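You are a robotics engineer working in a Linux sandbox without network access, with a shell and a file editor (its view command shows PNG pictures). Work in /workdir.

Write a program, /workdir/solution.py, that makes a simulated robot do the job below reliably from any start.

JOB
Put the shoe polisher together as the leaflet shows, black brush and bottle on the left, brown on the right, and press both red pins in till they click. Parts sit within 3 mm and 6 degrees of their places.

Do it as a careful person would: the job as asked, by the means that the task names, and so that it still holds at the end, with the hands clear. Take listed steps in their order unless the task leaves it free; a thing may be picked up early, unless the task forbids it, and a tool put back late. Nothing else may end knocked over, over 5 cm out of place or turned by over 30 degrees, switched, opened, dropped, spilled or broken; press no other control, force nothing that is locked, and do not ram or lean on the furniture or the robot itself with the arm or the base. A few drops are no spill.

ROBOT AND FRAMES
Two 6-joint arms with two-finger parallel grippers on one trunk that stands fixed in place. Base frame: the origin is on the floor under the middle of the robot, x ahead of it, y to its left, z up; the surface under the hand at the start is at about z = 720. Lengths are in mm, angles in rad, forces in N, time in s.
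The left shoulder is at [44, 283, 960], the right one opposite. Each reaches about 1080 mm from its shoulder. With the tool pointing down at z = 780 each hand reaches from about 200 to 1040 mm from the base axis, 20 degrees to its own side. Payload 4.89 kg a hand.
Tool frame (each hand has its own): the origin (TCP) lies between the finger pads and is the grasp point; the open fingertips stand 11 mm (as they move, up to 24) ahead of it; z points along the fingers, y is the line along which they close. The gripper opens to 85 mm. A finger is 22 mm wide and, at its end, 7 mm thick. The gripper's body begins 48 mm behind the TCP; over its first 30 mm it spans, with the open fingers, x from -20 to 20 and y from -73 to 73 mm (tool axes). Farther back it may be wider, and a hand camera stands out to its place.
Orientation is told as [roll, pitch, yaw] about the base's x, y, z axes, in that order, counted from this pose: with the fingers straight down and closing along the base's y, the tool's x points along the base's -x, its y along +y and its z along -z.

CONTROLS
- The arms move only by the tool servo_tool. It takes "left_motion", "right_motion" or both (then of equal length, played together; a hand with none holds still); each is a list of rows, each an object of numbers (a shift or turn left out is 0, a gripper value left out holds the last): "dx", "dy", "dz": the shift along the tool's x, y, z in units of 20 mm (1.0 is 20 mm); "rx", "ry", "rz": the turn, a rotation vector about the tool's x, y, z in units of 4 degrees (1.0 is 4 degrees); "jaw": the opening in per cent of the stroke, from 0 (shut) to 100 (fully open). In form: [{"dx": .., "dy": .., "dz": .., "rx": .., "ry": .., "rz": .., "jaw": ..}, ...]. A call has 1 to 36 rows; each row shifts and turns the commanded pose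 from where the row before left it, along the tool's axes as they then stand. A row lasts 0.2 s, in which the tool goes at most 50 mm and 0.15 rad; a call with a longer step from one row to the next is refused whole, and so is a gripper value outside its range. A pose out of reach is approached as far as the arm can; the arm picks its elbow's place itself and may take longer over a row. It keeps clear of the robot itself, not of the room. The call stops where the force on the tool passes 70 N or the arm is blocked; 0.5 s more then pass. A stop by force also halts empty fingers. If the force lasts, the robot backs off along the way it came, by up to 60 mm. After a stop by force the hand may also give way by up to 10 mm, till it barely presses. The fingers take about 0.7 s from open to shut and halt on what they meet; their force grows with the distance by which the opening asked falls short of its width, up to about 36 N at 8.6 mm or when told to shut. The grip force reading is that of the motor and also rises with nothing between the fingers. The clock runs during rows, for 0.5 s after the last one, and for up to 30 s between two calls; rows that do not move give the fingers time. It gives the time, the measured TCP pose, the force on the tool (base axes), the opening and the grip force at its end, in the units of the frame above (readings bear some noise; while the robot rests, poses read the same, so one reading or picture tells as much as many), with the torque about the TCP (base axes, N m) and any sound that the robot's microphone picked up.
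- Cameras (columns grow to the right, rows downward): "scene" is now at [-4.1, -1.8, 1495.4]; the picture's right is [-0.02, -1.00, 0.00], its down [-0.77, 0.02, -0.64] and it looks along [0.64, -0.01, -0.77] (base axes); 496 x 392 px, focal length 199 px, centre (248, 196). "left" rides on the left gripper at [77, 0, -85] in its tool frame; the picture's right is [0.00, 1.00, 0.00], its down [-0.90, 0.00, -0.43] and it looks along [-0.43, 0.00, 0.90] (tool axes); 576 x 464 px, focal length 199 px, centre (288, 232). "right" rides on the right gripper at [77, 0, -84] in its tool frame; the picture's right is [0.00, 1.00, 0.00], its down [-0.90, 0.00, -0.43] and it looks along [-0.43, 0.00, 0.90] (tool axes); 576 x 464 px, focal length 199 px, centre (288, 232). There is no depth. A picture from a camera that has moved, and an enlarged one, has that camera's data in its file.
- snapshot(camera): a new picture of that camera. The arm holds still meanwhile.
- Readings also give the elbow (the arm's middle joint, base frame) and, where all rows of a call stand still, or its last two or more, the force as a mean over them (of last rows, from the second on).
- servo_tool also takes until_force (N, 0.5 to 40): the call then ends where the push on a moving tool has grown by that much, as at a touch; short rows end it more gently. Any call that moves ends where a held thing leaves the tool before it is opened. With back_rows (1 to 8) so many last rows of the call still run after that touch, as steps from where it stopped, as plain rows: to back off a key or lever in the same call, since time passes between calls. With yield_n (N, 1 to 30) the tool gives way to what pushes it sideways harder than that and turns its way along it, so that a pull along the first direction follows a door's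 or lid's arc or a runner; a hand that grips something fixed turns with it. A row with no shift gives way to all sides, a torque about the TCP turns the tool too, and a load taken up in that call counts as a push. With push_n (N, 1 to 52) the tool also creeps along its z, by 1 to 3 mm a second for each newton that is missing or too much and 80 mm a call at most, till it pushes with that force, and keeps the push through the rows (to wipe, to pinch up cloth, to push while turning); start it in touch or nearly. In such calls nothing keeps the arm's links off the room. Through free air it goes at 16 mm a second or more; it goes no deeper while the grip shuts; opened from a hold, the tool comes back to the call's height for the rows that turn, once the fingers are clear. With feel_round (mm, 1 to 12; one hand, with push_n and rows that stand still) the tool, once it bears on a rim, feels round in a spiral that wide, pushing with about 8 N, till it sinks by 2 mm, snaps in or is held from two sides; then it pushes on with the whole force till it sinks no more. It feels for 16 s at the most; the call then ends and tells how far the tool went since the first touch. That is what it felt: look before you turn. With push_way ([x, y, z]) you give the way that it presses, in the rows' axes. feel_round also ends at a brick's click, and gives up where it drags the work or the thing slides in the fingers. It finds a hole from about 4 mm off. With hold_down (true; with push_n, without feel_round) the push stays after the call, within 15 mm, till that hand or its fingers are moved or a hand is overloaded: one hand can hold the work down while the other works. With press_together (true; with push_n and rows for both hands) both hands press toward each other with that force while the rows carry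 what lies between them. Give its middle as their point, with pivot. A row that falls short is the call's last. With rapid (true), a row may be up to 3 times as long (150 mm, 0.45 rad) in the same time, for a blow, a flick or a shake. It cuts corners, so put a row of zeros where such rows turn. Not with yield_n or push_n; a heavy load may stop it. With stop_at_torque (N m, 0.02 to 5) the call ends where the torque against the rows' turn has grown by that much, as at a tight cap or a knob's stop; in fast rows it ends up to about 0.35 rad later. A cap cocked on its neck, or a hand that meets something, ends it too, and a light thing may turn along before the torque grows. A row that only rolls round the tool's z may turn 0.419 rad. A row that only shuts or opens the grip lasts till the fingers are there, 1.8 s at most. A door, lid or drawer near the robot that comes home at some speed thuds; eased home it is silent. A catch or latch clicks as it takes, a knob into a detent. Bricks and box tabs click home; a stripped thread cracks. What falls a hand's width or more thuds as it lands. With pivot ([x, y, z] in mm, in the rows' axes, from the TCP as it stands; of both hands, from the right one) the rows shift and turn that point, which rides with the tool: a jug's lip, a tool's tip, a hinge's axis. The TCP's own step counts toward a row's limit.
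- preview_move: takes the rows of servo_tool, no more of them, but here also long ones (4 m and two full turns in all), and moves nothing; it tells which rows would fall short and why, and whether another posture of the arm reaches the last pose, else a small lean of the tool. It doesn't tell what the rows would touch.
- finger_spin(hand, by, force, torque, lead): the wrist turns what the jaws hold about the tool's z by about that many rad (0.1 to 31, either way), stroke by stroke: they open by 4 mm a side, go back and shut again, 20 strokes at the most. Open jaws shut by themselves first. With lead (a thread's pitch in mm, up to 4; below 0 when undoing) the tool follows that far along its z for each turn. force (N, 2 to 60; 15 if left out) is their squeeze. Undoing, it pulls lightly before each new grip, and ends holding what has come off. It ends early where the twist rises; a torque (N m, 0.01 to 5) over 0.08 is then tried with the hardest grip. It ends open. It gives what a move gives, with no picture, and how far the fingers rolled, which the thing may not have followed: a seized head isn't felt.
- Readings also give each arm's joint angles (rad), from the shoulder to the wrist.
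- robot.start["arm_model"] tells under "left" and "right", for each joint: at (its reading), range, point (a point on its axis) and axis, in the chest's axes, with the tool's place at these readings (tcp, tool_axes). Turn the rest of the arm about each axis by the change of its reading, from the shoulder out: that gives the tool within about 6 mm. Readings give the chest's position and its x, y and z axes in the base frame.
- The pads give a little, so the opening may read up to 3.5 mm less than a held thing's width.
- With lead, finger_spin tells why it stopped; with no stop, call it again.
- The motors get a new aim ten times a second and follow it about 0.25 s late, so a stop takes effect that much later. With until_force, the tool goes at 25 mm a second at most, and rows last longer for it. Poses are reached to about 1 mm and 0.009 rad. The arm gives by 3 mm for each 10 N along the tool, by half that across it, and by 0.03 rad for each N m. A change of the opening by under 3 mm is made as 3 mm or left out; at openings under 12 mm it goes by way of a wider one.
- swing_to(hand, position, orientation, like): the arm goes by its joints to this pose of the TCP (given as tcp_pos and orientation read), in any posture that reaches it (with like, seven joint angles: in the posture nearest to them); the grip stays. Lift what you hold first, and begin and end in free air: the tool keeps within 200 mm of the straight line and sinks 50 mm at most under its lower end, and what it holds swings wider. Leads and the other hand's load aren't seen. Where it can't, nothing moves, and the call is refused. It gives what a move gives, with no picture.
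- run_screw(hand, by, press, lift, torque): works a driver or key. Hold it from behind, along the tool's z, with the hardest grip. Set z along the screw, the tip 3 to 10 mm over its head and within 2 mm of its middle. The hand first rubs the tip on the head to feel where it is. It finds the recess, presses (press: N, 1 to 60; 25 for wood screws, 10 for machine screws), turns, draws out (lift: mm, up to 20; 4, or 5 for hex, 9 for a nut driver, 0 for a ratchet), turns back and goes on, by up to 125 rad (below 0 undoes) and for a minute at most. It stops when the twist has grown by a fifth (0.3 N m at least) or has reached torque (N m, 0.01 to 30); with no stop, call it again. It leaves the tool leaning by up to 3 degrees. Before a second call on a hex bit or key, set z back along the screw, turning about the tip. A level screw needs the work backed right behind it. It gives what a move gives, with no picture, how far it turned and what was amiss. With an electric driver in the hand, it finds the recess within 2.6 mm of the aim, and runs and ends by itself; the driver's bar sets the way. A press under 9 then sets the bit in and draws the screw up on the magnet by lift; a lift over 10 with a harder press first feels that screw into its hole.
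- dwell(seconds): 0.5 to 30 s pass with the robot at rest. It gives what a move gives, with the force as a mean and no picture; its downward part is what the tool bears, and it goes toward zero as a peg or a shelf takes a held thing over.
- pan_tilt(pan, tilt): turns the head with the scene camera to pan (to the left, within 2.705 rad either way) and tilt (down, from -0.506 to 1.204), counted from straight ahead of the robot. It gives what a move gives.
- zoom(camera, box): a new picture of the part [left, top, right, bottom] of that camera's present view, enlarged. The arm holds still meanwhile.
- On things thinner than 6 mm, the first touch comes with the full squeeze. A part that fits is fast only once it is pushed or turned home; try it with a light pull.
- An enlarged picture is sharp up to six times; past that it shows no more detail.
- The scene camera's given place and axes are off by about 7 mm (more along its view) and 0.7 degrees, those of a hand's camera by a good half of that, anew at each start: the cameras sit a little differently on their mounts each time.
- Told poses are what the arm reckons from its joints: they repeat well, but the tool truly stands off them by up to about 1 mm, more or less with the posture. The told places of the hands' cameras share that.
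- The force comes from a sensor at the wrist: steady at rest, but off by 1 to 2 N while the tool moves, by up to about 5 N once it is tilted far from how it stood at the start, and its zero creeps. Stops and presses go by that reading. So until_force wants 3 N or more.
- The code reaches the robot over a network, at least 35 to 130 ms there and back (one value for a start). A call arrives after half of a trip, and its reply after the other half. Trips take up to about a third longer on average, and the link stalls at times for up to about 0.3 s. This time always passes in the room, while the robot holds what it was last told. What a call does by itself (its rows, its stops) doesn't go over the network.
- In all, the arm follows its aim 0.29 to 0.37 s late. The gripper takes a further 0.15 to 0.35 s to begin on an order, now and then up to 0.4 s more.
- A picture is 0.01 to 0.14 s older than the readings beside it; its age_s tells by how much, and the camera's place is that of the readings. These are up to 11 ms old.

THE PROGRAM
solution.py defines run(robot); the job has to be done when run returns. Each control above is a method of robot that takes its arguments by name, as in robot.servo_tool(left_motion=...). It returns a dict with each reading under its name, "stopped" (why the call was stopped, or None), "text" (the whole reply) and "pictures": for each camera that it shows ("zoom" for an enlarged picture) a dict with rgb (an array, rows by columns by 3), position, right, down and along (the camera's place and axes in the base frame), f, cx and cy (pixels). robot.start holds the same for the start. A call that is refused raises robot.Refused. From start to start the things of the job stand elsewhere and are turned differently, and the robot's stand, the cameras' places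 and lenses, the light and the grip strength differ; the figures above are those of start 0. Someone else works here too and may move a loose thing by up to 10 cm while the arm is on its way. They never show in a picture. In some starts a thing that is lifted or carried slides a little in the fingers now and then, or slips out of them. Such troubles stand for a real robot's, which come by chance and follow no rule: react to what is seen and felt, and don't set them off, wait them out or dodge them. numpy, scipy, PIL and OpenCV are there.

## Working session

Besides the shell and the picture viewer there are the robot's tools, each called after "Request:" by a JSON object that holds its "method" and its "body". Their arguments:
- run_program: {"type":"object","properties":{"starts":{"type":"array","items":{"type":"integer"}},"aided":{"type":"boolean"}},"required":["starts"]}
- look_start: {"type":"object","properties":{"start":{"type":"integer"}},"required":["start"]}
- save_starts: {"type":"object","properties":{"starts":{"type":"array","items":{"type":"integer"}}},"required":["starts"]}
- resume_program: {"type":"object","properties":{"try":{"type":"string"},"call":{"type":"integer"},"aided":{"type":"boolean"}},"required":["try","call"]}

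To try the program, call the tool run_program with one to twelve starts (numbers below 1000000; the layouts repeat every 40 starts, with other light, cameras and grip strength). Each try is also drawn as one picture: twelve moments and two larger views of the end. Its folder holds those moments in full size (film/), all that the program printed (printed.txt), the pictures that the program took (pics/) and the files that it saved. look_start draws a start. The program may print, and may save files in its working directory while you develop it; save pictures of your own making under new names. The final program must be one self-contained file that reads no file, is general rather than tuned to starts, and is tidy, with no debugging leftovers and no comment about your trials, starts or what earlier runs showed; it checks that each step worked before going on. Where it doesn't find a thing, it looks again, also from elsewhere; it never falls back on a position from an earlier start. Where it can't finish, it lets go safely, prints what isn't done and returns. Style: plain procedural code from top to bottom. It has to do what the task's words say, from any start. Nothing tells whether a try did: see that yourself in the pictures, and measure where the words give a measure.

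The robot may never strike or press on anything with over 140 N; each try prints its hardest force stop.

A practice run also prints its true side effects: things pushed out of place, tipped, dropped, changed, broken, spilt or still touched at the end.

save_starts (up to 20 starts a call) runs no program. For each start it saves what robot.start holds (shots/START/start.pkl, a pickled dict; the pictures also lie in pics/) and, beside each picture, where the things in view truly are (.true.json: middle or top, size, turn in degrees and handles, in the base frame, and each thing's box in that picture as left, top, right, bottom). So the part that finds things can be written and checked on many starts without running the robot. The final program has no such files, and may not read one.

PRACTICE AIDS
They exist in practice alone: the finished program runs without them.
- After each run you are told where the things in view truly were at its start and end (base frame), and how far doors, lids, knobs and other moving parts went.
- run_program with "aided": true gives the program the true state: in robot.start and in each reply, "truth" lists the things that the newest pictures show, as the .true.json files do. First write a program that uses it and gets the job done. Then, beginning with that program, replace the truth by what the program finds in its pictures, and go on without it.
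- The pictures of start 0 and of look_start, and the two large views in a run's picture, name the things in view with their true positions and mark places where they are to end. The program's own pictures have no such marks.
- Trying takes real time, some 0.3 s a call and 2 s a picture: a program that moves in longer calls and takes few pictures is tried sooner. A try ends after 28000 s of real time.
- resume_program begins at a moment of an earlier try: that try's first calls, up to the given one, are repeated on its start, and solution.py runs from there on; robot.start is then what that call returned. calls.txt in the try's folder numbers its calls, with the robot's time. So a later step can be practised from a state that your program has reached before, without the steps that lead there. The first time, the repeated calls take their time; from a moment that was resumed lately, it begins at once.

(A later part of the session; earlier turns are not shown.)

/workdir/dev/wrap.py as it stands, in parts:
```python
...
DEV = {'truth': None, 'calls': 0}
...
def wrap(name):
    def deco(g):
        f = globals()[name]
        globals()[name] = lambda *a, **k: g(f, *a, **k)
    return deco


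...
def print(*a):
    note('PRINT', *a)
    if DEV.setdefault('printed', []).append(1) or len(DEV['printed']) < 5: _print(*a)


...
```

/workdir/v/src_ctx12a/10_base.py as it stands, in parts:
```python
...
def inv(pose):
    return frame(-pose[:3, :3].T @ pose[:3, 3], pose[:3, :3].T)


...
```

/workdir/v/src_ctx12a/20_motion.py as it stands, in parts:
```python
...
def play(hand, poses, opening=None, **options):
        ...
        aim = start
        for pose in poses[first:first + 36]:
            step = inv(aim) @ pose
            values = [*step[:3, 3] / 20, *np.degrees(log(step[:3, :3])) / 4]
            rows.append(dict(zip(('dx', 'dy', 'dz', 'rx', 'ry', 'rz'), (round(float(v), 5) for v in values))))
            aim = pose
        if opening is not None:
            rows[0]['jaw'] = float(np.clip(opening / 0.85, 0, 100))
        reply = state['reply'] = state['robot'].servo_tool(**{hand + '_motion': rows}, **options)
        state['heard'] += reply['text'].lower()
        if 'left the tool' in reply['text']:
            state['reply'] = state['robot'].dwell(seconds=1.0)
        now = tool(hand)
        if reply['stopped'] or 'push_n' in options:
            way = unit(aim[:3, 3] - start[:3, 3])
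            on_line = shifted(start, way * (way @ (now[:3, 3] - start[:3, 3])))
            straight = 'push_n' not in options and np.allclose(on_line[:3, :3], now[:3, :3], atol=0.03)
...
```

```bash
cd /workdir; cat src/10_base.py; sed -n 1,380p src/40_table.py
```

```text
"""Assembles the shoe polisher in the leaflet's order.

Both hand cameras are calibrated on the polisher. Every part is found by fitting
its shape to pictures, gripped in a way that is checked against a model of the
table, measured again in the fingers, fitted by feel and checked in its place.
Lengths are in mm, angles in rad unless a name says degrees.
"""
from functools import lru_cache
from itertools import product

import cv2
import numpy as np
from scipy.spatial import ConvexHull
from scipy.spatial.distance import cdist
from scipy.spatial.transform import Rotation

HANDS = ('left', 'right')
SIDE = {'left': 1, 'right': -1}
X, Y, Z = np.eye(3)
DOWN = np.diag([-1.0, 1.0, -1.0])

state = {}


# ---------------------------------------------------------------- geometry

def vec(*values):
    return np.array(values, float)


def unit(v):
    return v / np.maximum(np.linalg.norm(v, axis=-1, keepdims=True), 1e-9)


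def turn(axis, degrees):
    return Rotation.from_rotvec(np.radians(degrees) * np.asarray(axis, float)).as_matrix()


def exp(rotvec):
    return Rotation.from_rotvec(rotvec).as_matrix()


def log(matrix):
    return Rotation.from_matrix(matrix).as_rotvec()


def swing(a, b):
    """The shortest rotation that takes direction a to direction b."""
    axis = np.cross(a, b)
    if np.linalg.norm(axis) < 1e-6:
        return np.eye(3) if a @ b > 0 else turn(unit(np.cross(a, vec(0.3, 0.5, 0.8))), 180)
    return exp(unit(axis) * np.arctan2(np.linalg.norm(axis), a @ b))


def frame(position=(0, 0, 0), axes=np.eye(3)):
    pose = np.eye(4)
    pose[:3, :3], pose[:3, 3] = axes, position
    return pose


def inv(pose):
    return frame(-pose[:3, :3].T @ pose[:3, 3], pose[:3, :3].T)


def apply(pose, points):
    return np.asarray(points, float) @ pose[:3, :3].T + pose[:3, 3]


def shifted(pose, shift):
    return frame(pose[:3, 3] + shift, pose[:3, :3])


def levelled(pose):
    """A pose laid level at the height zero."""
    return frame((*pose[:2, 3], 0), swing(X, unit(pose[:3, 0] * (1, 1, 0))))


def close(first, second, length, angle):
    """Whether two poses differ by less than a length and an angle."""
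    change = inv(first) @ second
    return np.linalg.norm(change[:3, 3]) < length and np.linalg.norm(log(change[:3, :3])) < angle


def apart(first, second):
    """The distance of two poses as seen from above."""
    return np.linalg.norm(first[:2, 3] - second[:2, 3])


def without(things, *left_out):
    return [thing for thing in things if not any(thing is other for other in left_out)]


def degrees_between(a, b):
    return np.degrees(np.arccos(np.clip(unit(a) @ unit(b), -1, 1)))


# ---------------------------------------------------------------- what is on the table

# In the order of search: what is found is masked out of the pictures for the smaller things after it.
KIT = {'leaflet': 2, 'guard': 2, 'buff': 2, 'black brush': 1, 'brown brush': 1, 'black bottle': 1,
       'brown bottle': 1, 'bowl': 1, 'nail brush': 1, 'spacer': 2, 'pin': 2, 'flange': 4, 'post': 2, 'stand': 2}
PARTS = [name for name in KIT if SHAPES[name]['kind'] != 'fixture']
WORK_AREA = vec(-225, -580), vec(260, 560)
MAT_AREA = vec(-180, -440), vec(165, 440)
SIDE_AREAS = [(vec(-225, -700), vec(260, -480)), (vec(-225, 480), vec(260, 700))]
BACK_AREA = vec(230, -560), vec(450, 400)
AREAS = {'leaflet': [BACK_AREA], 'guard': [WORK_AREA], 'pin': [WORK_AREA], 'bowl': SIDE_AREAS,
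         'nail brush': SIDE_AREAS, 'post': [MAT_AREA], 'stand': [MAT_AREA]}

# Where a hand's camera looks from (for the left hand): its place, the tool's yaw, and its lean about x and y.
OUTLOOKS = (((0, 440, 330), -90, -15, 0), ((-30, 300, 350), 0, 0, 0), ((-240, 170, 270), 0, 0, -18),
            ((50, 110, 310), 0, 0, -20), ((-20, 70, 280), 90, 15, 0), ((20, 150, 260), -150, 0, 0))


def new_thing(name, pose):
    """Notes a thing. 'fitted' will be the number of its step, 'mark' how well the head's camera last saw it."""
    thing = {'name': name, 'form': SHAPES[name], 'pose': pose, 'fitted': 0, 'mark': 0.0, 'tried': []}
    state['things'].append(thing)
    if not any(np.linalg.norm(group['centre'][0, :2] - pose[:2, 3]) < 15 for group in state['cradles']):
        state['cradles'] += cradle(thing['form'], pose)
    return thing


def forget(thing):
    state['things'] = without(state['things'], thing)
    state['lost at'] = thing['pose'][:3, 3] * (1, 1, 0)


def loose(*names):
    return [thing for thing in state['things'] if thing['name'] in names and not thing['fitted']]


def known(*left_out):
    """The solids of all things but those named."""
    return [solids(thing['form']['blocks'], thing['pose']) for thing in without(state['things'], *left_out)]


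def obstacles(*left_out):
    return join(known(*left_out) + state['cradles'] + [solids([MAT, TABLE])])


def look(camera, point=None, radius=0.0, scale=1.0):
    """A picture enlarged round a point, or of all that lies ahead of the fingers."""
    lens = state['lens'][camera]
    size = lens['limit'] + 1
    middle, half = size * (0.5, 0.38), size * 0.38
    if point is not None:
        eye = viewpoint(lens) if camera == 'scene' else tool(camera) @ state['seat'][camera] @ state['mount'][camera]
        seen = apply(inv(eye), point)
        depth = max(seen[2], 30)
        half = size * np.clip(radius * lens['f'] * np.linalg.norm(seen) / depth ** 2 / size[1], 1 / 12, 0.499)
        middle = project(lens, seen)
    middle = np.clip(middle, half, size - half)
    reply = state['robot'].zoom(camera=camera, box=[float(edge) for edge in (*(middle - half), *(middle + half))])
    picture = next(iter(reply['pictures'].values()))
    if point is None or camera == 'scene':
        learn_mat(camera, picture)
    view = develop(camera, picture, scale)
    view['screens'] = [solids(gripper_shape(gap(hand)), tool(hand)) if hand == camera else arm_solids(hand)
                       for hand in HANDS]
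    return view


def rebase(camera, change):
    """Moves the job's frame as one camera's arm reckons it."""
    state['base'][camera] = state['base'][camera] @ change
    if camera in HANDS:
        state['aim'][camera] = inv(change) @ state['aim'][camera]


def park(hand):
    spot = inv(state['base'][hand]) @ frame((400, SIDE[hand] * 600, 1100), DOWN)
    if np.linalg.norm(state['aim'][hand] - spot) > 10:
        travel(hand, spot)


def use(hand):
    park(other_hand(hand))


def first_views():
    """One view after the other of the whole table: from the head, turned several ways, and then from high hands."""
    for pan, tilt in ((0.0, 0.85), (0.3, 0.8), (-0.3, 0.8), (0.0, 0.95)):
        state['robot'].pan_tilt(pan=pan, tilt=tilt)
        state['lens']['scene'] = optics('scene', state['robot'].snapshot(camera='scene')['pictures']['scene'])
        yield look('scene', np.zeros(3), 480)
    for hand in HANDS:
        yield from tour(hand, [((-150, 80, 470), 0, 0, -10)])


def find_polisher():
    """Finds the polisher and makes its frame the frame of the job."""
    for hand in HANDS:
        park(hand)
    for view in first_views():
        for pose, _ in seek(SHAPES['polisher'], [view], [], (-330, -400), (330, 400)):
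            for camera in state['base']:
                rebase(camera, levelled(pose))
            new_thing('polisher', np.eye(4))
            return True
    return False


def mask_own_hand(hand, views):
    """Notes anew where the open hand is in its own views, once the job's frame has moved."""
    for view in views:
        pose = inv(state['base'][hand]) @ view['told'] @ inv(state['seat'][hand])
        view['screens'] = [solids(gripper_shape(85), pose)]


def calibrate(hand, views, height_doubt):
    """Fits the polisher's place and the seat of a hand's camera to views from several sides."""
    for span, reaches in ((35, (3,)), (8, (2.5, 2)), (0, (1.5, 1, 0.7, 0.5))):
        pose, support, seat = fit(SHAPES['polisher'], np.eye(4), views, (20, 20, height_doubt, 0.3, 0.3, 3), span=span,
                                  reaches=reaches, mount_doubt=(4, 4, 4, 0.6, 0.6, 0.6))
        rebase(hand, pose)
        mask_own_hand(hand, views)
        state['mount'][hand] = state['mount'][hand] @ seat
    return support > 0.5


def feel_height(hand):
    """Corrects the polisher's height, which pictures tell least well, by a light touch on its top."""
    touch, error = frame((-36, 0, WELL[2] + fingertip(0) - PAD_GIVE), DOWN), np.inf
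    if travel(hand, shifted(touch, 25 * Z), opening=0) and move(hand, shifted(touch, -14 * Z), step=2.5, until_force=5):
        play(hand, [state['aim'][hand]] * 4, push_n=4)
        error = tool(hand)[2, 3] - touch[2, 3]
    move(hand, shifted(state['aim'][hand], 70 * Z))
    if abs(error) < 10:
        rebase(hand, frame(error * Z))
    return abs(error) < 10


def head_views():
    """Enlarged views of the whole table from the head, with both arms out of the way."""
    for hand in HANDS:
        park(hand)
    return [look('scene', vec(0, across, 20), 200) for across in (0, 330, -350)]


def calibrate_head(views):
    state['base']['scene'] = state['base']['left'].copy()
    mat_edge = block(MAT['pose'][:3, 3] * (1, 1, 0), MAT['half'] * (1, 1, 0))
    landmarks = shape(SHAPES['polisher']['blocks'] + [mat_edge], 14)
    for span, reaches in ((35, (5,)), (0, (5, 3, 2, 1.5))):
        seat = fit(landmarks, np.eye(4), views, np.zeros(6), span=span, reaches=reaches,
                   mount_doubt=(7, 7, 10, 0.8, 0.8, 0.8))[2]
        state['mount']['scene'] = state['mount']['scene'] @ seat


def tour(hand, outlooks, close_ups=None):
    """Takes a wide view from each outlook, and close-ups of the polisher if a list for them is given."""
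    use(hand)
    side, views = SIDE[hand], []
    for place, yaw, roll, pitch in outlooks:
        axes = turn(X, side * roll) @ turn(Y, pitch) @ turn(Z, side * yaw) @ DOWN
        pose = frame(vec(*place) * (1, side, 1) - axes @ state['seat'][hand][:3, 3], axes)
        if posture(hand, pose) and travel(hand, pose, opening=85):
            views.append(look(hand))
            if close_ups is not None:
                close_ups.append(look(hand, apply(polisher_pose(), (0, side * 60, 70)), 115))
    return views


def missing(name):
    return KIT[name] - sum(thing['name'] == name for thing in state['things'])


def add_missing(names, views, refuted=()):
    """Searches the views for those of the named things that aren't all known; returns the new ones."""
    behind_mat, found = [solids([block((270, 0, 8), (100, 600, 8))])], []
    for name in names:
        for low, high in AREAS.get(name, [MAT_AREA, WORK_AREA]):
            others = known() + [solids(thing['form']['blocks'], thing['pose']) for thing in refuted]
            others += behind_mat * (name == 'stand')
            for pose, _ in seek(SHAPES[name], views, others, low, high, missing(name)) if missing(name) else ():
                in_cradle = state['cradles'] and distance(join(state['cradles']), pose[None, :3, 3])[0] < 15
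                if name in PARTS or not in_cradle:
                    found.append(new_thing(name, pose))
    return found


def calibration_tour(hand):
    """Calibrates a hand's camera, if need be on a second round; returns the wide views, or none if it failed."""
    close_ups = []
    for outlooks in (OUTLOOKS, [(vec(*place) + (-40, -30, 30), *rest) for place, *rest in OUTLOOKS]):
        views = tour(hand, outlooks, close_ups)
        if calibrate(hand, close_ups, 8):
            if feel_height(hand):
                calibrate(hand, close_ups, 0.05)
            mask_own_hand(hand, views)
            return views
    return []


def survey():
    """Calibrates the cameras on the polisher and finds the kit."""
    views = []
    for hand in HANDS:
        more = calibration_tour(hand)
        if not more:
            return False
        views += more
    from_head = head_views() + [look('scene', vec(250, -80, 60), 480)]
    calibrate_head(from_head)
    add_missing(KIT, views + from_head)
    for thing in list(state['things']):
        if thing['name'] in ('post', 'stand') and missing(thing['name']):
            new_thing(thing['name'], shifted(thing['pose'], -2 * thing['pose'][1, 3] * Y))
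    return True


def close_look(hand, thing):
    """An enlarged view of a thing; a coarse one of a brush, in which the bristles merge into one outline."""
    scale = 0.25 if 'brush' in thing['name'] else 1.0
    return look(hand, thing['pose'][:3, 3], 1.25 * thing['form']['size'] + 18, scale)


def eyes_of(views):
    return [viewpoint(view)[:3, 3] for view in views]


def go_to_see(hand, points, eyes, left_out=(), reach=250, face=0 * Z):
    """Takes a hand to where its camera sees most of the points, from another side than the given eyes.

    It would rather not look edge-on at a surface with the normal `face`.
    """
    spot, now, arm = points.mean(0), tool(hand), arm_solids(other_hand(hand))
    screens, around = join(known(*left_out) + [arm]), join([obstacles(), arm])
    choices = []
    for farther, bearing, dip in product((0, 100), range(0, 360, 30), (12, 25, 42, 65)):
        sight, axes = turn(Z, bearing) @ turn(Y, dip) @ X, turn(Z, bearing) @ turn(Y, dip - 60) @ DOWN
        eye = spot - (reach + farther) * sight
        pose = frame(eye - axes @ state['seat'][hand][:3, 3], axes)
        if posture(hand, pose):
            angles = [degrees_between(sight, other - spot) for other in eyes]
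            gain = min([60] + angles + [180 - angle for angle in angles]) / 100 + 0.6 * min(abs(face @ sight), 0.7)
            effort = np.linalg.norm(pose[:3, 3] - now[:3, 3]) / 4000 + np.linalg.norm(axes - now[:3, :3]) / 30
            loss = hidden(screens, points, eye).mean() + farther / 800 + 0.1 * (dip < 20)
            choices.append((loss - gain + effort, pose))
    for _, pose in sorted(choices, key=lambda choice: choice[0]):
        if room(hand, [pose], 85, around, 45) > 40 and route(hand, pose, 85)[0] > -3:
            return travel(hand, pose, opening=85)
    return False


def peek(hand, thing, eyes, face=0 * Z):
    """One more close view of a thing, as a list; a pin's thin shank counts as much as its head."""
    points = apply(thing['pose'], thing['form']['few edges'][:, 0])
    if thing['name'] == 'pin':
        points = np.vstack([points, apply(thing['pose'], np.linspace(-12 * Z, -34 * Z, len(points)))])
    if thing['form']['kind'] == 'ring' and not thing['fitted']:
        face = thing['pose'][:3, 2]
    return [close_look(hand, thing)] if go_to_see(hand, points, eyes, [thing], face=face) else []


def nearer_hand(point):
    return 'left' if apply(state['base']['left'], point)[1] > 0 else 'right'


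def look_round(spot):
    """Wide views of a spot on the table from three sides."""
    hand, views = nearer_hand(spot), []
    use(hand)
    points = np.array([spot + (x, y, 20) for x in range(-90, 91, 30) for y in range(-90, 91, 30)])
    for _ in range(3):
        if go_to_see(hand, points, eyes_of(views), reach=300):
            views.append(look(hand, spot, 190))
    return views


def search(level):
    """Looks for the missing parts: round the place where one was lost, or else all over the table.

    What it finds has to stand a close look.
    """
    if level == 0 and 'lost at' in state:
        views = look_round(state['lost at'])
    else:
        offset = np.random.default_rng(int(state['reply']['time_s'])).uniform(-45, 45, 3) * (1, 1, 0)
        views = [view for hand in HANDS
                 for view in tour(hand, [(offset + place, *rest) for place, *rest in OUTLOOKS[:5]])]
    views, refuted = views + head_views(), []
    for _ in range(3):
        false = [thing for thing in add_missing(PARTS, views, refuted) if not still_there(thing, 0.35)]
        if not false:
            break
        state['things'] = without(state['things'], *false)
        refuted += false


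def confirm(thing, views, least=FAIR):
    """Updates a thing's pose from close views; tells whether it is there."""
    if not views:
        return False
    form, others = thing['form'], known(thing)
    pose, mark = settle(form, thing['pose'], views, others, (3, 3, 3, 5, 5, 5))
    if mark < SURE + 0.1 * (form['kind'] == 'guard'):
        rivals = [settle(form, thing['pose'], views, others, (5, 5, 4, 6, 6, 6), span, wide=wide)
                  for span, wide in ((10, False), (0, True))]
        if not thing['fitted']:
            spot = thing['pose'][:2, 3]
            rivals += seek(form, views, others, spot - 0.6 * form['size'], spot + 0.6 * form['size'])
        pose, mark = best_fit([(pose, mark)] + rivals, form['lead'] * (mark > least))
    if mark > least and cradle(form, pose) and degrees_between(pose[:3, 2], pose[:3, 2] * (1, 1, 0)) < 7:
        level = swing(pose[:3, 2], unit(pose[:3, 2] * (1, 1, 0))) @ pose[:3, :3]
        pose = frame((*pose[:2, 3], ground(pose[:3, 3]) + 0.97 * form['radius']), level)
        pose = settle(form, pose, views, others, (3, 3, 0.15, 1, 1, 4), basis=frame(axes=level.T))[0]
    if mark > least:
        thing.update(pose=pose, mark=0.0)
        doubles = [other for other in loose(thing['name']) if close(other['pose'], pose, 6, np.inf)]
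        state['things'] = without(state['things'], *without(doubles, thing))
    return mark > least


def still_there(thing, least=FAIR):
    """Measures a thing anew from two or three sides; tells whether it is there."""
    hand = nearer_hand(thing['pose'][:3, 3])
    use(hand)
    views = peek(hand, thing, [])
    views += peek(hand, thing, eyes_of(views))
    return confirm(thing, views, least) or confirm(thing, views + peek(hand, thing, eyes_of(views)), least)


def look_again(thing):
    if not still_there(thing):
        forget(thing)


def polisher_seen(view):
    """Where a view from the head shows the polisher."""
    form, place, others = SHAPES['polisher'], polisher_pose(), known()[1:]
    fits = [settle(form, place, [view], others, (3, 3, 0, 0, 0, 1))]
    fits += [settle(form, place @ frame(axes=turn(Z, yaw)), [view], others, (5, 5, 0, 0, 0, 2), 15)
             for yaw in (-9, -6, -3, 0, 3, 6, 9)]
    if best_fit(fits)[1] < 0.58:
        fits += seek(form, [view], [], place[:2, 3] - 130, place[:2, 3] + 130)
    return best_fit(fits, 0.03)[0]


def move_polisher(pose):
    """Notes the polisher's new place; all that is fitted goes along."""
    change = levelled(pose) @ inv(polisher_pose())
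    for thing in state['things']:
        if thing['fitted'] or thing['name'] == 'polisher':
            thing['pose'] = change @ thing['pose']


def measure_polisher():
    """Measures the polisher's place anew with the cameras of both hands."""
    close_ups = []
    for hand in HANDS:
        tour(hand, OUTLOOKS[1:4], close_ups)
    for span, reaches in ((8, (4, 3)), (0, (2, 1.5, 1, 0.7))):
        move_polisher(fit(SHAPES['polisher'], polisher_pose(), close_ups, (4, 4, 0, 0, 0, 2), known()[1:], span,
                          reaches)[0])


def keep_watch():
    """Checks from the head that all that can move is where it was, and looks again at what is not."""
    views, changed = head_views(), []
    seen = polisher_seen(views[0])
    if not close(seen, polisher_pose(), 2, 0.015):
        move_polisher(seen)
        measure_polisher()
    for thing in state['things']:
        if thing['name'] in PARTS and (not thing['fitted'] or thing['form']['kind'] in ('bottle', 'guard')):
            view = min(views, key=lambda view: np.linalg.norm(
                project(view, apply(inv(viewpoint(view)), thing['pose'][:3, 3])) - view['limit'] / 2))
            mark = settle(thing['form'], thing['pose'], [view], known(thing), np.ones(6))[1]
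            changed += [thing] * (mark < 0.75 * thing['mark'] - 0.05)
            thing['mark'] = mark
    for thing in changed:
        look_again(thing)
```

```bash
cd /workdir; ls runs/054_start146; cat runs/054_start146/printed.txt | head; awk '{print $4}' runs/054_start146/calls.txt | tr '\n' ' ' | sed 's/servo_tool/S/g; s/zoom/z/g; s/pan_tilt/P/g; s/snapshot/n/g' | tr -d ' ' | fold -w 200
```

```text
calls.txt
film
film.png
pics
printed.txt
solution.py
Traceback (most recent call last):
  File "solution.py", line 2229, in run
    assemble()
    ~~~~~~~~^^
  File "solution.py", line 2183, in assemble
    keep_watch()
SSPnzSzzSzzSzzSzzSzzSSzzSSSSSSSzzSzzSzzSzzSzzSSzzSSSSSSzzzzzzzSSzzSzzSzzSSzzSzzSzzSzSzSSSSSSSzzSSSSSSzSzSzzzSzzSzzSzzSSzzSzzSzzSSzSzSzSzSSSSSSSzzSSSSSSzSzSSzzzSzzSzzSzzSSzzSzzSzzSSzSzSSSSSSSzzSSSSSSzS
zSzzzSzzSzzSzzSSzzSzzSzzSzSzSSSSSSSzzSSSSSSSSSSzSzSSzzzSSzzSzzSzzSSSzzSzzSzzSzSzSSSSSSSzzSSSSSSzSzSzzzSzzSzzSzzSSSzzSzzSzzSSzSzSSSSSSSzzSSSSSSzSzSzzzSzzSzzSzzSSzzSzzSzzSzSzSSSSSSSzzSSSSSSzSzSzzzSzzSzz
SzzSSzzSzzSzzSSzSzSSSSSSSzzSSSSSSzSzSzzzSzzSzzSzzSSzzSzzSzzSSzSzSSSSSSSzzSSSSSSzSzSzzzSzzSzzSzzSSzzSzzSzzSzSzSSSSSSSzzSSSSSSzSzSzzzSzzSzzSzzSSzzSzzSzzSSzSzSSSSSSSzzSSSSSSSzzSSSSzzSSSzzSSSSSzzSSSSSSSSz
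SzSzzzSzzSzzSzzSSzzSzzSzzSzSzSSSSSSSSSSSzSzSzzzSzzSzzSzzSSzzSzzSzzSzSzSSSSSSSzzSSSSSSzzSSSSSSSSSzSzSzzzSzzSzzSzzSSzzSzzSzzSSzSzSzSzSSSSSSSzzSSSSzzSSSSzSzSzzzSzzSzzSzzSSzzSzzSzzSzSzSSSSSSSzzSSSSzzSSSSz
SzSzzzSzzSzzSzzSSzzSzzSzzSzSzSSSSSSSSSSSzSzSzzzSzSzSSSSSSSSzzSSSSzzSSSSSSSSSzzSSSSSSSSSSzzSSSSSSSSSzzSSSSSSSSzzSSSSSSSSSzSzSzzzSzzSzzSzzSSzzSzzSzzSSzSzSzSzSzSzSzzzzzzSzzSzzSzzSSzzSzzSzzSSzSzSzSzSzSzSz
SzSSzSzSzSzSzSzzzzzzSzzSzzSzzSSzzSzzSzzSSzSzSzSzSzSSzSzSzSzSzSzzzzzzSzzSzzSzzSSzzSzzSzzSSzSzSzSzSzSSzSzSzSzSzSzzzzzz
```

```bash
cd /workdir; for r in runs/041* runs/049* runs/050* runs/054*; do s=$(awk '{print $4}' $r/calls.txt | tr '\n' ' ' | sed 's/servo_tool/S/g; s/zoom/z/g; s/pan_tilt/P/g; s/snapshot/n/g' | tr -d ' '); echo $r $(echo $s | grep -oE 'zzzS+zzS+zzS+zzS+zzS+zzS+zz' | wc -l) $(echo $s | grep -oE 'zzz' | wc -l) ${#s}; done; cat src/20_motion.py src/30_fit.py; cat runs/054_start146/pics/$(ls runs/054_start146/pics | grep json | sed -n 20p)
```

```text
runs/041_start28 0 26 667
runs/041_start29 0 20 567
runs/041_start30 0 21 606
runs/041_start31 0 21 594
runs/041_start32 0 20 570
runs/041_start33 0 32 728
runs/049_start68 0 21 597
runs/049_start69 0 20 577
runs/049_start70 0 21 595
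runs/049_start71 0 20 565
runs/049_start72 0 20 572
runs/049_start73 0 21 596
runs/050_start34 0 22 626
runs/050_start35 0 22 685
runs/050_start36 0 33 817
runs/050_start37 0 48 989
runs/050_start38 0 19 552
runs/050_start39 0 22 583
runs/054_start108 0 42 990
runs/054_start141 0 27 697
runs/054_start143 1 28 714
runs/054_start146 20 27 1116
runs/054_start170 0 22 633
runs/054_start77 0 22 614
# ---------------------------------------------------------------- arm

SHOULDER = vec(60, 420, 960)
WRIST_OFFSET, UPPER_ARM, FOREARM, WRIST_LINK, TOOL_LENGTH = 134, 425, 392, 100, 242
PAD_GIVE = 1.0


def posture(hand, pose):
    """The wrist's roll and the places of the arm's joints for a tool pose, or None if it is out of easy reach."""
    mirror, base = vec(1, SIDE[hand], 1), state['base'][hand]
    pose = base @ pose
    along, across = pose[:3, 2] * mirror, pose[:3, 0] * mirror
    wrist = pose[:3, 3] * mirror - TOOL_LENGTH * along
    offset = wrist - SHOULDER
    radius = np.hypot(offset[0], offset[1])
    if radius < 210 or wrist[0] < 190 or wrist[1] < -300:
        return None
    bearing = np.arctan2(offset[1], offset[0]) + np.arcsin(WRIST_OFFSET / radius)
    ahead, normal = vec(np.cos(bearing), np.sin(bearing), 0), vec(-np.sin(bearing), np.cos(bearing), 0)
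    if abs(along @ normal) > 0.9:
        return None
    link = unit((along @ ahead) * Z - along[2] * ahead)
    knuckle = wrist - WRIST_LINK * link + WRIST_OFFSET * normal
    out, up = (knuckle - SHOULDER) @ ahead, knuckle[2] - SHOULDER[2]
    span = np.hypot(out, up)
    roll = np.arctan2(np.linalg.det([link, across, along]), -link @ across)
    if not 230 < span < UPPER_ARM + FOREARM - 8 or out < 60 or abs(roll) > 2.97:
        return None
    lift = np.arctan2(up, out) + np.arccos((UPPER_ARM ** 2 + span ** 2 - FOREARM ** 2) / (2 * UPPER_ARM * span))
    elbow = SHOULDER + UPPER_ARM * (np.cos(lift) * ahead + np.sin(lift) * Z)
    joints = np.vstack([wrist, wrist - WRIST_LINK * link, np.linspace(knuckle, elbow, 5)]) * mirror
    return {'roll': roll, 'bearing': bearing, 'joints': apply(inv(base), joints)}


def tool(hand):
    """The measured pose of a tool."""
    reply = state['reply']
    axes = Rotation.from_euler('xyz', reply[hand + '_orientation']).as_matrix() @ DOWN
    return inv(state['base'][hand]) @ frame(reply[hand + '_tcp_pos'], axes)


def gap(hand):
    return state['reply'][hand + '_finger_gap']


def other_hand(hand):
    return HANDS[1 - HANDS.index(hand)]


def arm_solids(hand):
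    arm = posture(hand, tool(hand))
    links = [solids([block(joint, (55, 55, 55), radius=55) for joint in arm['joints']])] if arm else []
    return join([solids(gripper_shape(gap(hand)), tool(hand))] + links)


def between(hand, start, end, step=35.0):
    """Poses on the straight way from start to end; the wrist rolls the way its joint allows."""
    lean = [log(swing(-Z, pose[:3, 2])) for pose in (start, end)]
    upright = [exp(-tilt) @ pose[:3, :3] @ DOWN for tilt, pose in zip(lean, (start, end))]
    yaw = [np.arctan2(axes[1, 0], axes[0, 0]) for axes in upright]
    spin = (yaw[1] - yaw[0] + np.pi) % (2 * np.pi) - np.pi
    arms = [posture(hand, pose) for pose in (start, end)]
    if all(arms):
        wanted = SIDE[hand] * sum(sign * (arm['roll'] + arm['bearing']) for sign, arm in zip((-1, 1), arms))
        spin += 2 * np.pi * np.round((wanted - spin) / (2 * np.pi))
    shift = end[:3, 3] - start[:3, 3]
    angle = np.degrees(np.hypot(spin, np.linalg.norm(lean[1] - lean[0])))
    count = int(np.ceil(max(np.linalg.norm(shift) / step, angle / 7, 0.5)))
    return [frame(start[:3, 3] + t * shift,
                  exp(lean[0] + t * (lean[1] - lean[0])) @ exp(Z * (yaw[0] + t * spin)) @ DOWN)
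            for t in np.arange(1, count + 1) / count]


def play(hand, poses, opening=None, **options):
    """Runs the tool through closely spaced poses and keeps track of its commanded pose."""
    for first in range(0, len(poses), 36):
        rows, start = [], state['aim'][hand]
        aim = start
        for pose in poses[first:first + 36]:
            step = inv(aim) @ pose
            values = [*step[:3, 3] / 20, *np.degrees(log(step[:3, :3])) / 4]
            rows.append(dict(zip(('dx', 'dy', 'dz', 'rx', 'ry', 'rz'), (round(float(v), 5) for v in values))))
            aim = pose
        if opening is not None:
            rows[0]['jaw'] = float(np.clip(opening / 0.85, 0, 100))
        reply = state['reply'] = state['robot'].servo_tool(**{hand + '_motion': rows}, **options)
        state['heard'] += reply['text'].lower()
        if 'left the tool' in reply['text']:
            state['reply'] = state['robot'].dwell(seconds=1.0)
        now = tool(hand)
        if reply['stopped'] or 'push_n' in options:
            way = unit(aim[:3, 3] - start[:3, 3])
            on_line = shifted(start, way * (way @ (now[:3, 3] - start[:3, 3])))
            straight = 'push_n' not in options and np.allclose(on_line[:3, :3], now[:3, :3], atol=0.03)
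            state['aim'][hand] = on_line if straight and np.linalg.norm(on_line - now) < 2.5 else now
            return reply['stopped']
        if np.linalg.norm(reply[hand + '_contact_force']) < 4:
            miss, twist = now[:3, 3] - aim[:3, 3], log(now[:3, :3] @ aim[:3, :3].T)
            aim = frame(aim[:3, 3] + miss - np.clip(miss, -0.55, 0.55),
                        exp(twist - np.clip(twist, -0.005, 0.005)) @ aim[:3, :3])
        state['aim'][hand] = aim
    return None


def move(hand, *targets, step=35.0, opening=None, rest=0, **options):
    """Goes through the target poses in straight lines; returns why it stopped early, if it did."""
    poses = [state['aim'][hand]]
    for target in targets:
        poses += between(hand, poses[-1], target, step)
    return play(hand, poses[1:] + poses[-1:] * rest, opening, **options)


def set_jaw(hand, opening):
    play(hand, [state['aim'][hand]] * (3 + int(abs(opening - gap(hand)) / 22)), opening)


# ---------------------------------------------------------------- pictures

EDGE_BINS = 8
SLOPE_UNIT = 4000
MAT_SPOTS = np.array([(x, y, 0) for x in range(-170, 160, 15) for y in range(-435, 436, 15)])


def resized(image, scale):
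    return cv2.resize(image, None, fx=scale, fy=scale, interpolation=cv2.INTER_AREA)


def per_cent(maps):
    return np.array([np.rint(100 * layer).astype(np.int8) for layer in maps])


def learn_mat(camera, picture):
    """Notes from a wide view how a camera shows the mat in the present light."""
    view = optics(camera, picture)
    seen = apply(inv(viewpoint(view)), MAT_SPOTS)
    pixels = project(view, seen)
    columns, rows = pixels[in_picture(view, pixels) & (seen[:, 2] > 25)].T.astype(int)
    if len(rows) > len(MAT_SPOTS) / 4:
        shades = np.asarray(picture['rgb'], np.float32)[rows, columns]
        blueness = shades[:, 2] / (shades[:, 0] + 20)
        state['mat'][camera].append(np.median(shades[blueness >= np.median(blueness)], 0))


def mat_colour(camera, rgb):
    """The mat's colour in a picture, or its usual one where little of it shows."""
    usual = np.median(state['mat'][camera] or [MAT_COLOUR], 0)
    tint = np.log((rgb + 1) / usual)
    alike = (np.ptp(tint, axis=2) < 0.12) & (abs(tint[..., 1]) < 0.7)
    return np.median(rgb[alike], 0) if alike.mean() > 0.04 else usual


def likeness(camera, rgb):
    """For each colour, how well every pixel fits it, from -1 to 1."""
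    rgb = cv2.GaussianBlur(rgb, (0, 0), 0.8)
    red, green, blue = cv2.split(rgb * (MAT_COLOUR / mat_colour(camera, rgb)).astype(np.float32) + 6)
    traits = np.log(red / green), np.log(blue / green), np.log((red + green + blue) / 360)
    return [np.clip(np.min([np.minimum(trait - low, high - trait) / softness for trait, (low, high), softness
                            in zip(traits, ranges, (0.04, 0.04, 0.2))], 0), -1, 1) for ranges in COLOURS.values()]


def optics(camera, picture, scale=1.0):
    """The camera of a picture."""
    axes = np.array([picture['right'], picture['down'], picture['along']]).T
    return {'camera': camera, 'told': frame(picture['position'], Rotation.from_matrix(axes).as_matrix()),
            'f': scale * picture['f'], 'centre': scale * vec(picture['cx'], picture['cy']) - 0.5,
            'limit': np.rint(scale * vec(*np.shape(picture['rgb'])[1::-1])) - 1}


def develop(camera, picture, scale=1.0):
    """Turns a picture into a view: its camera, its colours, its gradients and its edge strength by direction."""
    rgb = resized(np.asarray(picture['rgb'], np.float32), scale)
    soft = cv2.GaussianBlur(np.sqrt(rgb + 4), (0, 0), 1.0)
    slope = [cv2.Sobel(soft, -1, *order, ksize=1, scale=0.5) for order in ((1, 0), (0, 1))]
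    xx, xy, yy = ((slope[a] * slope[b]).sum(2) for a, b in ((0, 0), (0, 1), (1, 1)))
    across = [np.sqrt(np.maximum(c * c * xx + 2 * c * s * xy + s * s * yy, 0))
              for c, s in ((float(np.cos(a)), float(np.sin(a))) for a in np.arange(EDGE_BINS) * np.pi / EDGE_BINS)]
    edges = [np.clip((across[k] - 2 * across[k - EDGE_BINS // 2] - 0.1) / 0.4, 0, 1) for k in range(EDGE_BINS)]
    return {**optics(camera, picture, scale), 'slope': [(SLOPE_UNIT * layer).astype(np.int16) for layer in slope],
            'edges': per_cent(edges), 'colours': per_cent(likeness(camera, rgb)), 'screens': []}


def viewpoint(view):
    return inv(state['base'][view['camera']]) @ view['told'] @ state['mount'][view['camera']]


def project(view, points):
    """Pixels of points that are given in the camera's frame."""
    return view['centre'] + view['f'] * points[..., :2] / np.maximum(points[..., 2:], 1)


def in_picture(view, pixels, margin=3):
    return ((pixels > margin) & (pixels < view['limit'] - margin)).all(-1)


def lookup(maps, layer, pixels):
    columns, rows = (np.clip(np.rint(pixels[..., k]), 0, maps.shape[2 - k] - 1).astype(int) for k in (0, 1))
    return maps[layer, rows, columns].astype(np.float32)


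def blurred(maps, sigma):
    return np.array([cv2.GaussianBlur(layer.astype(np.float32), (0, 0), sigma) for layer in maps])


def showing(edges, eyes):
    """Edges that show from an eye: outlines, and sharp creases between two faces that are seen."""
    first, second = (eyes @ edges[:, k].T > (edges[:, k] * edges[:, 0]).sum(1) for k in (2, 3))
    smooth = abs((edges[:, 2] * edges[:, 3]).sum(-1) - 0.9) < 0.095
    return (first != second) | (first & second & ~smooth)


def edge_normals(points, tangents):
    """Directions across edges in the picture, from points and tangents in the camera's frame."""
    along = tangents[..., :2] * points[..., 2:] - points[..., :2] * tangents[..., 2:]
    return unit(along[..., ::-1] * (-1, 1))


def edge_bins(normals):
    return np.rint(np.arctan2(normals[..., 1], normals[..., 0]) * EDGE_BINS / np.pi).astype(int) % EDGE_BINS


def visible_edges(form, pose, view, others):
    """The edges of a shape at a pose that nothing hides in this view."""
    camera = viewpoint(view)
    eye = camera[:3, 3]
    edges = form['edges'][showing(form['edges'], apply(inv(pose), eye))]
    points = apply(pose, edges[:, 0])
    seen = apply(inv(camera), points)
    free = in_picture(view, project(view, seen)) & (seen[:, 2] > 25)
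    screens = join([solids(form['blocks'], pose)] + others + view['screens'])
    free[free] = ~hidden(screens, points[free], eye)
    return edges[free]


# ---------------------------------------------------------------- fitting shapes to edges

def best_shift(view, pixels, normals, span):
    """The shift in the picture, up to span pixels, that lays an outline on the most edges."""
    step = max(1.0, span / 24)
    steps = np.arange(-span, span + 0.1, step)
    shifts = np.stack(np.meshgrid(steps, steps), -1).reshape(-1, 2)
    hits = lookup(blurred(view['edges'], 1.2 * step), edge_bins(normals), pixels + shifts[:, None]).mean(1)
    return shifts[np.argmax(hits * (1 - 0.15 * ((shifts / span) ** 2).sum(1)))]


def nearest_edges(view, pixels, normals, reach):
    """For each point, how far along its normal the likeliest edge lies, and whether there is one."""
    spread = np.linspace(-1, 1, 25)
    probes = (pixels[:, None] + (reach[:, None] * spread)[..., None] * normals[:, None]).astype(np.float32)
    dx, dy = (cv2.remap(layer, probes[..., 0], probes[..., 1], cv2.INTER_CUBIC) / SLOPE_UNIT for layer in view['slope'])
    nx, ny = normals[:, 0, None, None], normals[:, 1, None, None]
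    across, along = np.linalg.norm(dx * nx + dy * ny, axis=2), np.linalg.norm(dy * nx - dx * ny, axis=2)
    before, here, after = across[:, :-2], across[:, 1:-1], across[:, 2:]
    peaks = (here > before) & (here >= after) & (here > 0.13) & (here > 1.5 * along[:, 1:-1])
    pick = np.arange(len(pixels)), (peaks * np.minimum(here, 0.8) * np.exp(-1.2 * spread[1:-1] ** 2)).argmax(1)
    fraction = 0.5 * (before - after)[pick] / np.minimum((before - 2 * here + after)[pick], -1e-6)
    return reach * (spread[1:-1][pick[1]] + np.clip(fraction, -1, 1) / 12), peaks[pick]


def nudge(values):
    return frame(values[:3], exp(np.radians(values[3:6])))


def fit(form, pose, views, doubt, others=(), span=0.0, reaches=(3, 2, 1.2, 0.8), basis=np.eye(4), mount_doubt=None):
    """Moves a shape till its edges lie on those in the views.

    doubt tells how far the pose may be off, in mm and degrees about the basis (a frame of the shape).
    With span, each view is first searched that many mm around. With mount_doubt the camera's seat is
    fitted as well. Returns the pose, the share of edge points that found their edge, and the seat's change.
    """
    doubt = np.maximum(np.r_[doubt, mount_doubt or ()], 1e-3)
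    values, support = np.zeros(len(doubt)), 0.0
    cameras = [inv(viewpoint(view)) for view in views]

    def moved(x):
        return pose @ basis @ nudge(x) @ inv(basis), nudge(x[6:]) if mount_doubt else np.eye(4)

    def misses(x):
        placed, seat = moved(x)
        return np.concatenate([((project(view, apply(inv(seat) @ camera @ placed, points)) - targets) * weights).sum(1)
                               for view, camera, points, targets, weights in matches])

    for stage, reach in enumerate(reaches):
        placed, seat = moved(values)
        matches, total = [], 0
        for view, camera in zip(views, cameras):
            edges = visible_edges(form, placed, view, list(others))
            if len(edges) < 6:
                continue
            into = inv(seat) @ camera @ placed
            seen = apply(into, edges[:, 0])
            pixels, normals = project(view, seen), edge_normals(seen, edges[:, 1] @ into[:3, :3].T)
            scale = view['f'] / seen[:, 2]
            if span and stage == 0:
                pixels = pixels + best_shift(view, pixels, normals, span * np.median(scale))
            offsets, found = nearest_edges(view, pixels, normals, np.maximum(reach * scale, 2.0))
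            weights = normals / np.maximum(0.3 * reach * scale, 0.5)[:, None]
            targets = pixels + offsets[:, None] * normals
            matches.append((view, camera, edges[found, 0], targets[found], weights[found]))
            total += len(edges)
        if total == 0:
            return pose, 0.0, np.eye(4)
        for _ in range(2):
            miss = misses(values)
            slopes = np.stack([(misses(values + 1e-3 * step) - miss) / 1e-3 for step in np.eye(len(values))], 1)
            change = np.zeros(len(values))
            for repeat in range(8):
                trust = 0.25 / (1 + (miss + slopes @ change) ** 2) if repeat else np.full(len(miss), 0.1)
                change = -np.linalg.solve(slopes.T @ (slopes * trust[:, None]) + np.diag(doubt ** -2),
                                          slopes.T @ (trust * miss) + values / doubt ** 2)
            values = values + change
        support = np.sum(abs(misses(values)) < 2) / total
    placed, seat = moved(values)
    return placed, support, seat


{"position": [737.0, -219.5, 1078.4], "right": [-0.0007, 1.0, 0.0], "down": [0.9026, 0.0006, 0.4306], "along": [0.4306, 0.0003, -0.9026], "f": 262.3, "cx": 288.0, "cy": 305.2, "age_s": 0.024}
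```

```bash
cd /workdir; cat v/short.py; cat dev/wrap.py | head -220; grep -n "inv(" src/*.py | wc -l
```

```text
@wrap('keep_watch')
def _(f):
    if DEV['calls'] > 185: raise RuntimeError('enough')
    f()


# ======================= development wrapper (never part of the final program)
import pickle, sys, traceback, time as _time
LOG, TRACE = [], []
np.set_printoptions(suppress=True, precision=1, linewidth=200)
NAME = {'metal flange': 'flange', 'black brush wheel': 'black brush', 'brown brush wheel': 'brown brush', 'yellow spacer': 'spacer',
        'felt buff': 'buff', 'black cream bottle': 'black bottle', 'brown cream bottle': 'brown bottle',
        'green splash guard': 'guard', 'red locking pin': 'pin'}
DEV = {'truth': None, 'calls': 0}


def lean_of(pose):
    return degrees_between(pose[:3, 2], -Z)


def note(*a):
    TRACE.append(f"[{DEV['calls']:4d} {state['reply']['time_s']:6.1f}] " + ' '.join(str(x) for x in a))


def snapshot_state():
    return {'base': {k: v.copy() for k, v in state['base'].items()}, 'mount': {k: v.copy() for k, v in state['mount'].items()},
            'seat': state.get('seat'), 'mat': dict(state['mat']), 'calls': DEV['calls'], 'M': DEV.get('M'),
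            'lens': {k: {n: v[n] for n in ('camera', 'told', 'f', 'centre', 'limit')} for k, v in state['lens'].items()}, 'aim': dict(state.get('aim', {})), 'cradles': list(state['cradles']),
            'reply': {k: v for k, v in state['reply'].items() if k not in ('pictures', 'truth')},
            'misses': state['misses'], 'things': [{k: (list(v) if k == 'tried' else v) for k, v in t.items() if k != 'form'} for t in state['things']]}


class Spy:
    def __init__(self, robot):
        self._r = robot; self.start = robot.start; self.Refused = robot.Refused

    def __getattr__(self, name):
        f = getattr(self._r, name)
        def call(**kw):
            DEV['calls'] += 1
            r = f(**kw)
            if r.get('truth') and r.get('pictures'): DEV['truth'] = r['truth']
            if name == 'zoom': DEV['pic'] = next(iter(r['pictures'].values()))
            return r
        return call


def truth_near(thing, pose=None):
    pose = thing['pose'] if pose is None else pose
    T = [t for t in DEV['truth'] or [] if NAME.get(t['name']) == thing['name']]
    if not T: return ''
    p = pose[:3, 3] if thing['name'] != 'pin' else apply(pose, -10 * Z)
    M = state['base']['left'][:3, 3].copy(); M[2] = 729
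    if 'M' not in DEV:
        F = np.array([t['centre'] for t in DEV.get('first', []) if 'spacer' in t['name']])
        DEV['M'] = vec(F[:, 0].mean() + 15, F[:, 1].mean(), 729) if len(F) == 2 else M
    M = DEV['M']
    t = min(T, key=lambda t: np.linalg.norm(vec(*t['centre']) - M - p))
    return f"(truth-est {vec(*t['centre']) - M - p} tilt {t.get('tilt')})"


def wrap(name):
    def deco(g):
        f = globals()[name]
        globals()[name] = lambda *a, **k: g(f, *a, **k)
    return deco


def caller():
    return '<'.join([fr.name for fr in traceback.extract_stack() if fr.name not in ('_', '<lambda>', 'caller', 'run', 'call', '<module>', '<listcomp>', '<genexpr>', 'move', 'play')][::-1][:3])


@wrap('look')
def _(f, camera, *a, **k):
    view = f(camera, *a, **k)
    pic = dict(DEV['pic']); pic['rgb'] = cv2.imencode('.png', np.asarray(pic['rgb'], np.uint8))[1]
    with open('pics.bin', 'ab') as file: pic['at'] = file.tell(); pic['n'] = file.write(pic.pop('rgb').tobytes())
    LOG.append({**pic, 'tag': caller(), 'hand': camera, 'truth': DEV['truth'], 'state': snapshot_state(), 'screens': view['screens'], 'scale': view['f'] / pic['f']})
    view['index'] = len(LOG) - 1
    if camera == 'scene' and len([t for t in DEV['truth'] or [] if 'spacer' in t['name']]) == 2: DEV.setdefault('first', DEV['truth'])
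    note('look', len(LOG) - 1, camera, LOG[-1]['tag'])
    return view


@wrap('play')
def _(f, hand, poses, opening=None, **options):
    out = f(hand, poses, opening, **options); r = state['reply']
    extra = [l for l in r['text'].split('\n') if not l.startswith(('stops so far', 'left', 'right', 'chest', 'head', 'time_s', 'The last', 'truth')) and l.strip()]
    note(' ', hand[0], caller(), len(poses), 'rows', '' if opening is None else f'jaw{opening:.0f}', ' '.join(f'{k[:5]}={v}' for k, v in options.items() if k != 'push_way'), 'p', tool(hand)[:3, 3], 'miss', poses and tool(hand)[:3, 3] - poses[-1][:3, 3],
         'F', r[hand + '_contact_force'], 'gap', gap(hand), ' | '.join(extra).replace('the force on the tool changed by as much as was asked; the commanded pose now lies on the row', 'F').replace("'s line, as far as the tool got", '')[:400])
    return out


@wrap('confirm')
def _(f, thing, views, *a, **k):
    was = thing['pose']; out = f(thing, views, *a, **k)
    mark = 0 if not views else settle(thing['form'], thing['pose'], views, known(thing), (1, 1, 1, 1, 1, 1))[1]
    note('confirm', thing['name'], [v.get('index') for v in views], out, f'mark {mark:.2f}', thing['pose'][:3, 3], 'moved', thing['pose'][:3, 3] - was[:3, 3], 'axis', (thing['pose'][:3, 2] * 100).round(), truth_near(thing))
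    return out


@wrap('measure_held')
def _(f, thing, job, *a, **k):
    was = job['held']; out = f(thing, job, *a, **k)
    note('held', thing['name'], 'change', job['held'][:3, 3] - was[:3, 3], np.degrees(log(job['held'][:3, :3] @ was[:3, :3].T)), truth_near(thing, tool(job['hand']) @ job['held']))
    return out


@wrap('keep_watch')
def _(f):
    PLANS.append(snapshot_state()); was = [(t, t['mark']) for t in state['things']]; f(); DEV['t'] = _time.process_time()
    note('watch', len(PLANS) - 1, ' '.join(f"{t['name'][:2]}{t['mark'] * 100:.0f}" for t in state['things'] if t['mark']))


@wrap('look_again')
def _(f, thing):
    note('NOTE look again', thing['name'], thing['pose'][:3, 3], f"{thing['mark']:.2f}", caller()); f(thing)


for _name in ('forget', 'push_ring', 'lay_down', 'search', 'secure', 'press_pin', 'shove', 'second_opinion'):
    @wrap(_name)
    def _(f, *a, _name=_name):
        if _name in ('search', 'lay_down', 'second_opinion'): note('NOTE', _name, a[0] if _name == 'search' else '')
        out = f(*a)
        if _name in ('forget', 'push_ring', 'shove') or _name in ('secure', 'press_pin') and not out: note('NOTE', _name, out, [x['name'] for x in a if isinstance(x, dict) and 'form' in x], caller())
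        return out


@wrap('next_move')
def _(f, *a, **k):
    thing, job = f(*a, **k)
    if not job: note('NOTE no plan', len(PLANS) - 1, a[1][0]['name'])
    return thing, job


@wrap('carry_out')
def _(f, thing, job):
    t = DEV['t']
    note('PLAN', len(PLANS) - 1, f'{_time.process_time() - t:.1f}s', thing and (thing['name'], thing['pose'][:3, 3]),
         job and (job['hand'], f"cost {job['cost']:.1f} lean {lean_of(job['pick']):.0f}/{lean_of(job['put']):.0f} to", job['to'][:3, 3], 'grip', inv(job['grip']['pose'])[:3, 3], job['opening'], job['release'], 'askew' * (job['grip']['entry'] is not job['grip']['pose'])))
    return f(thing, job)


PLANS = []


@wrap('calibrate')
def _(f, hand, *a):
    out = f(hand, *a); note('NOTE calib', hand, out, state['base'][hand][:3, 3], state['mount'][hand][:3, 3]); return out


@wrap('add_missing')
def _(f, *a, **k):
    t = _time.process_time(); had = list(state['things']); out = f(*a, **k)
    note('FOUND', f'{_time.process_time() - t:.1f}s', 'missing', {n: c - sum(t['name'] == n for t in state['things']) for n, c in KIT.items() if c != sum(t['name'] == n for t in state['things'])})
    DEV['truth'] = LOG[-1]['truth']
    for thing in state['things']:
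        if not any(thing is h for h in had): note('     ', thing['name'], thing['pose'][:3, 3], (thing['pose'][:3, 2] * 100).round(), truth_near(thing))
    return out


_print = print
def print(*a):
    note('PRINT', *a)
    if DEV.setdefault('printed', []).append(1) or len(DEV['printed']) < 5: _print(*a)


@wrap('run')
def _(f, robot):
    try:
        globals().get('MAIN', f)(Spy(robot))
    except BaseException:
        TRACE.append(traceback.format_exc()); _print(traceback.format_exc()[-1500:])
    import resource; note('NOTE memory', resource.getrusage(0).ru_maxrss // 1024, 'MB cpu', round(_time.process_time()))
    open('trace.txt', 'w').write('\n'.join(TRACE) + '\n')
    pickle.dump({'pics': LOG, 'plans': PLANS, 'end': snapshot_state()}, open('log.pkl', 'wb'))


@wrap('measure_polisher')
def _(f):
    d = lambda p: (p[:3, 3].round(2).tolist(), round(float(np.degrees(log(p[:3, :3])[2])), 2))
    was = polisher_pose(); f()
    note('NOTE polisher', d(was), '->', d(polisher_pose()), [(t['centre'], t.get('yaw')) for t in DEV['truth'] or [] if 'polisher' in t['name']], caller())


@wrap('polisher_stands')
def _(f):
    out = f(); note('NOTE polisher stands', out); return out
37
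```

```bash
cd /workdir; python3 - <<'E'
import re
p='src/10_base.py'
s=open(p).read()
s=s.replace('''def inv(pose):
    return frame(-pose[:3, :3].T @ pose[:3, 3], pose[:3, :3].T)


''','')
s=s.replace('''import numpy as np
from scipy.spatial import ConvexHull''','''import numpy as np
from numpy.linalg import inv
from scipy.spatial import ConvexHull''')
open(p,'w').write(s)
E
grep -n "inv\b" src/*.py | grep -v "inv(" ; cat > v/short.py <<'E'


@wrap('keep_watch')
def _(f):
    if DEV['calls'] > 110: raise RuntimeError('enough')
    f()
E
./build.sh dev v/short.py; python3 - <<'E'
import numpy as np, timeit
a=np.eye(4); a[:3,3]=1
print(timeit.timeit(lambda: np.linalg.inv(a), number=100000)*10,'us')
def frame(position=(0, 0, 0), axes=np.eye(3)):
    pose = np.eye(4)
    pose[:3, :3], pose[:3, 3] = axes, position
    return pose
print(timeit.timeit(lambda: frame(-a[:3, :3].T @ a[:3, 3], a[:3, :3].T), number=100000)*10,'us')
E
```

```text
src/10_base.py:13:from numpy.linalg import inv
2426 solution.py
3.274149939970812 us
4.100775129918475 us
```

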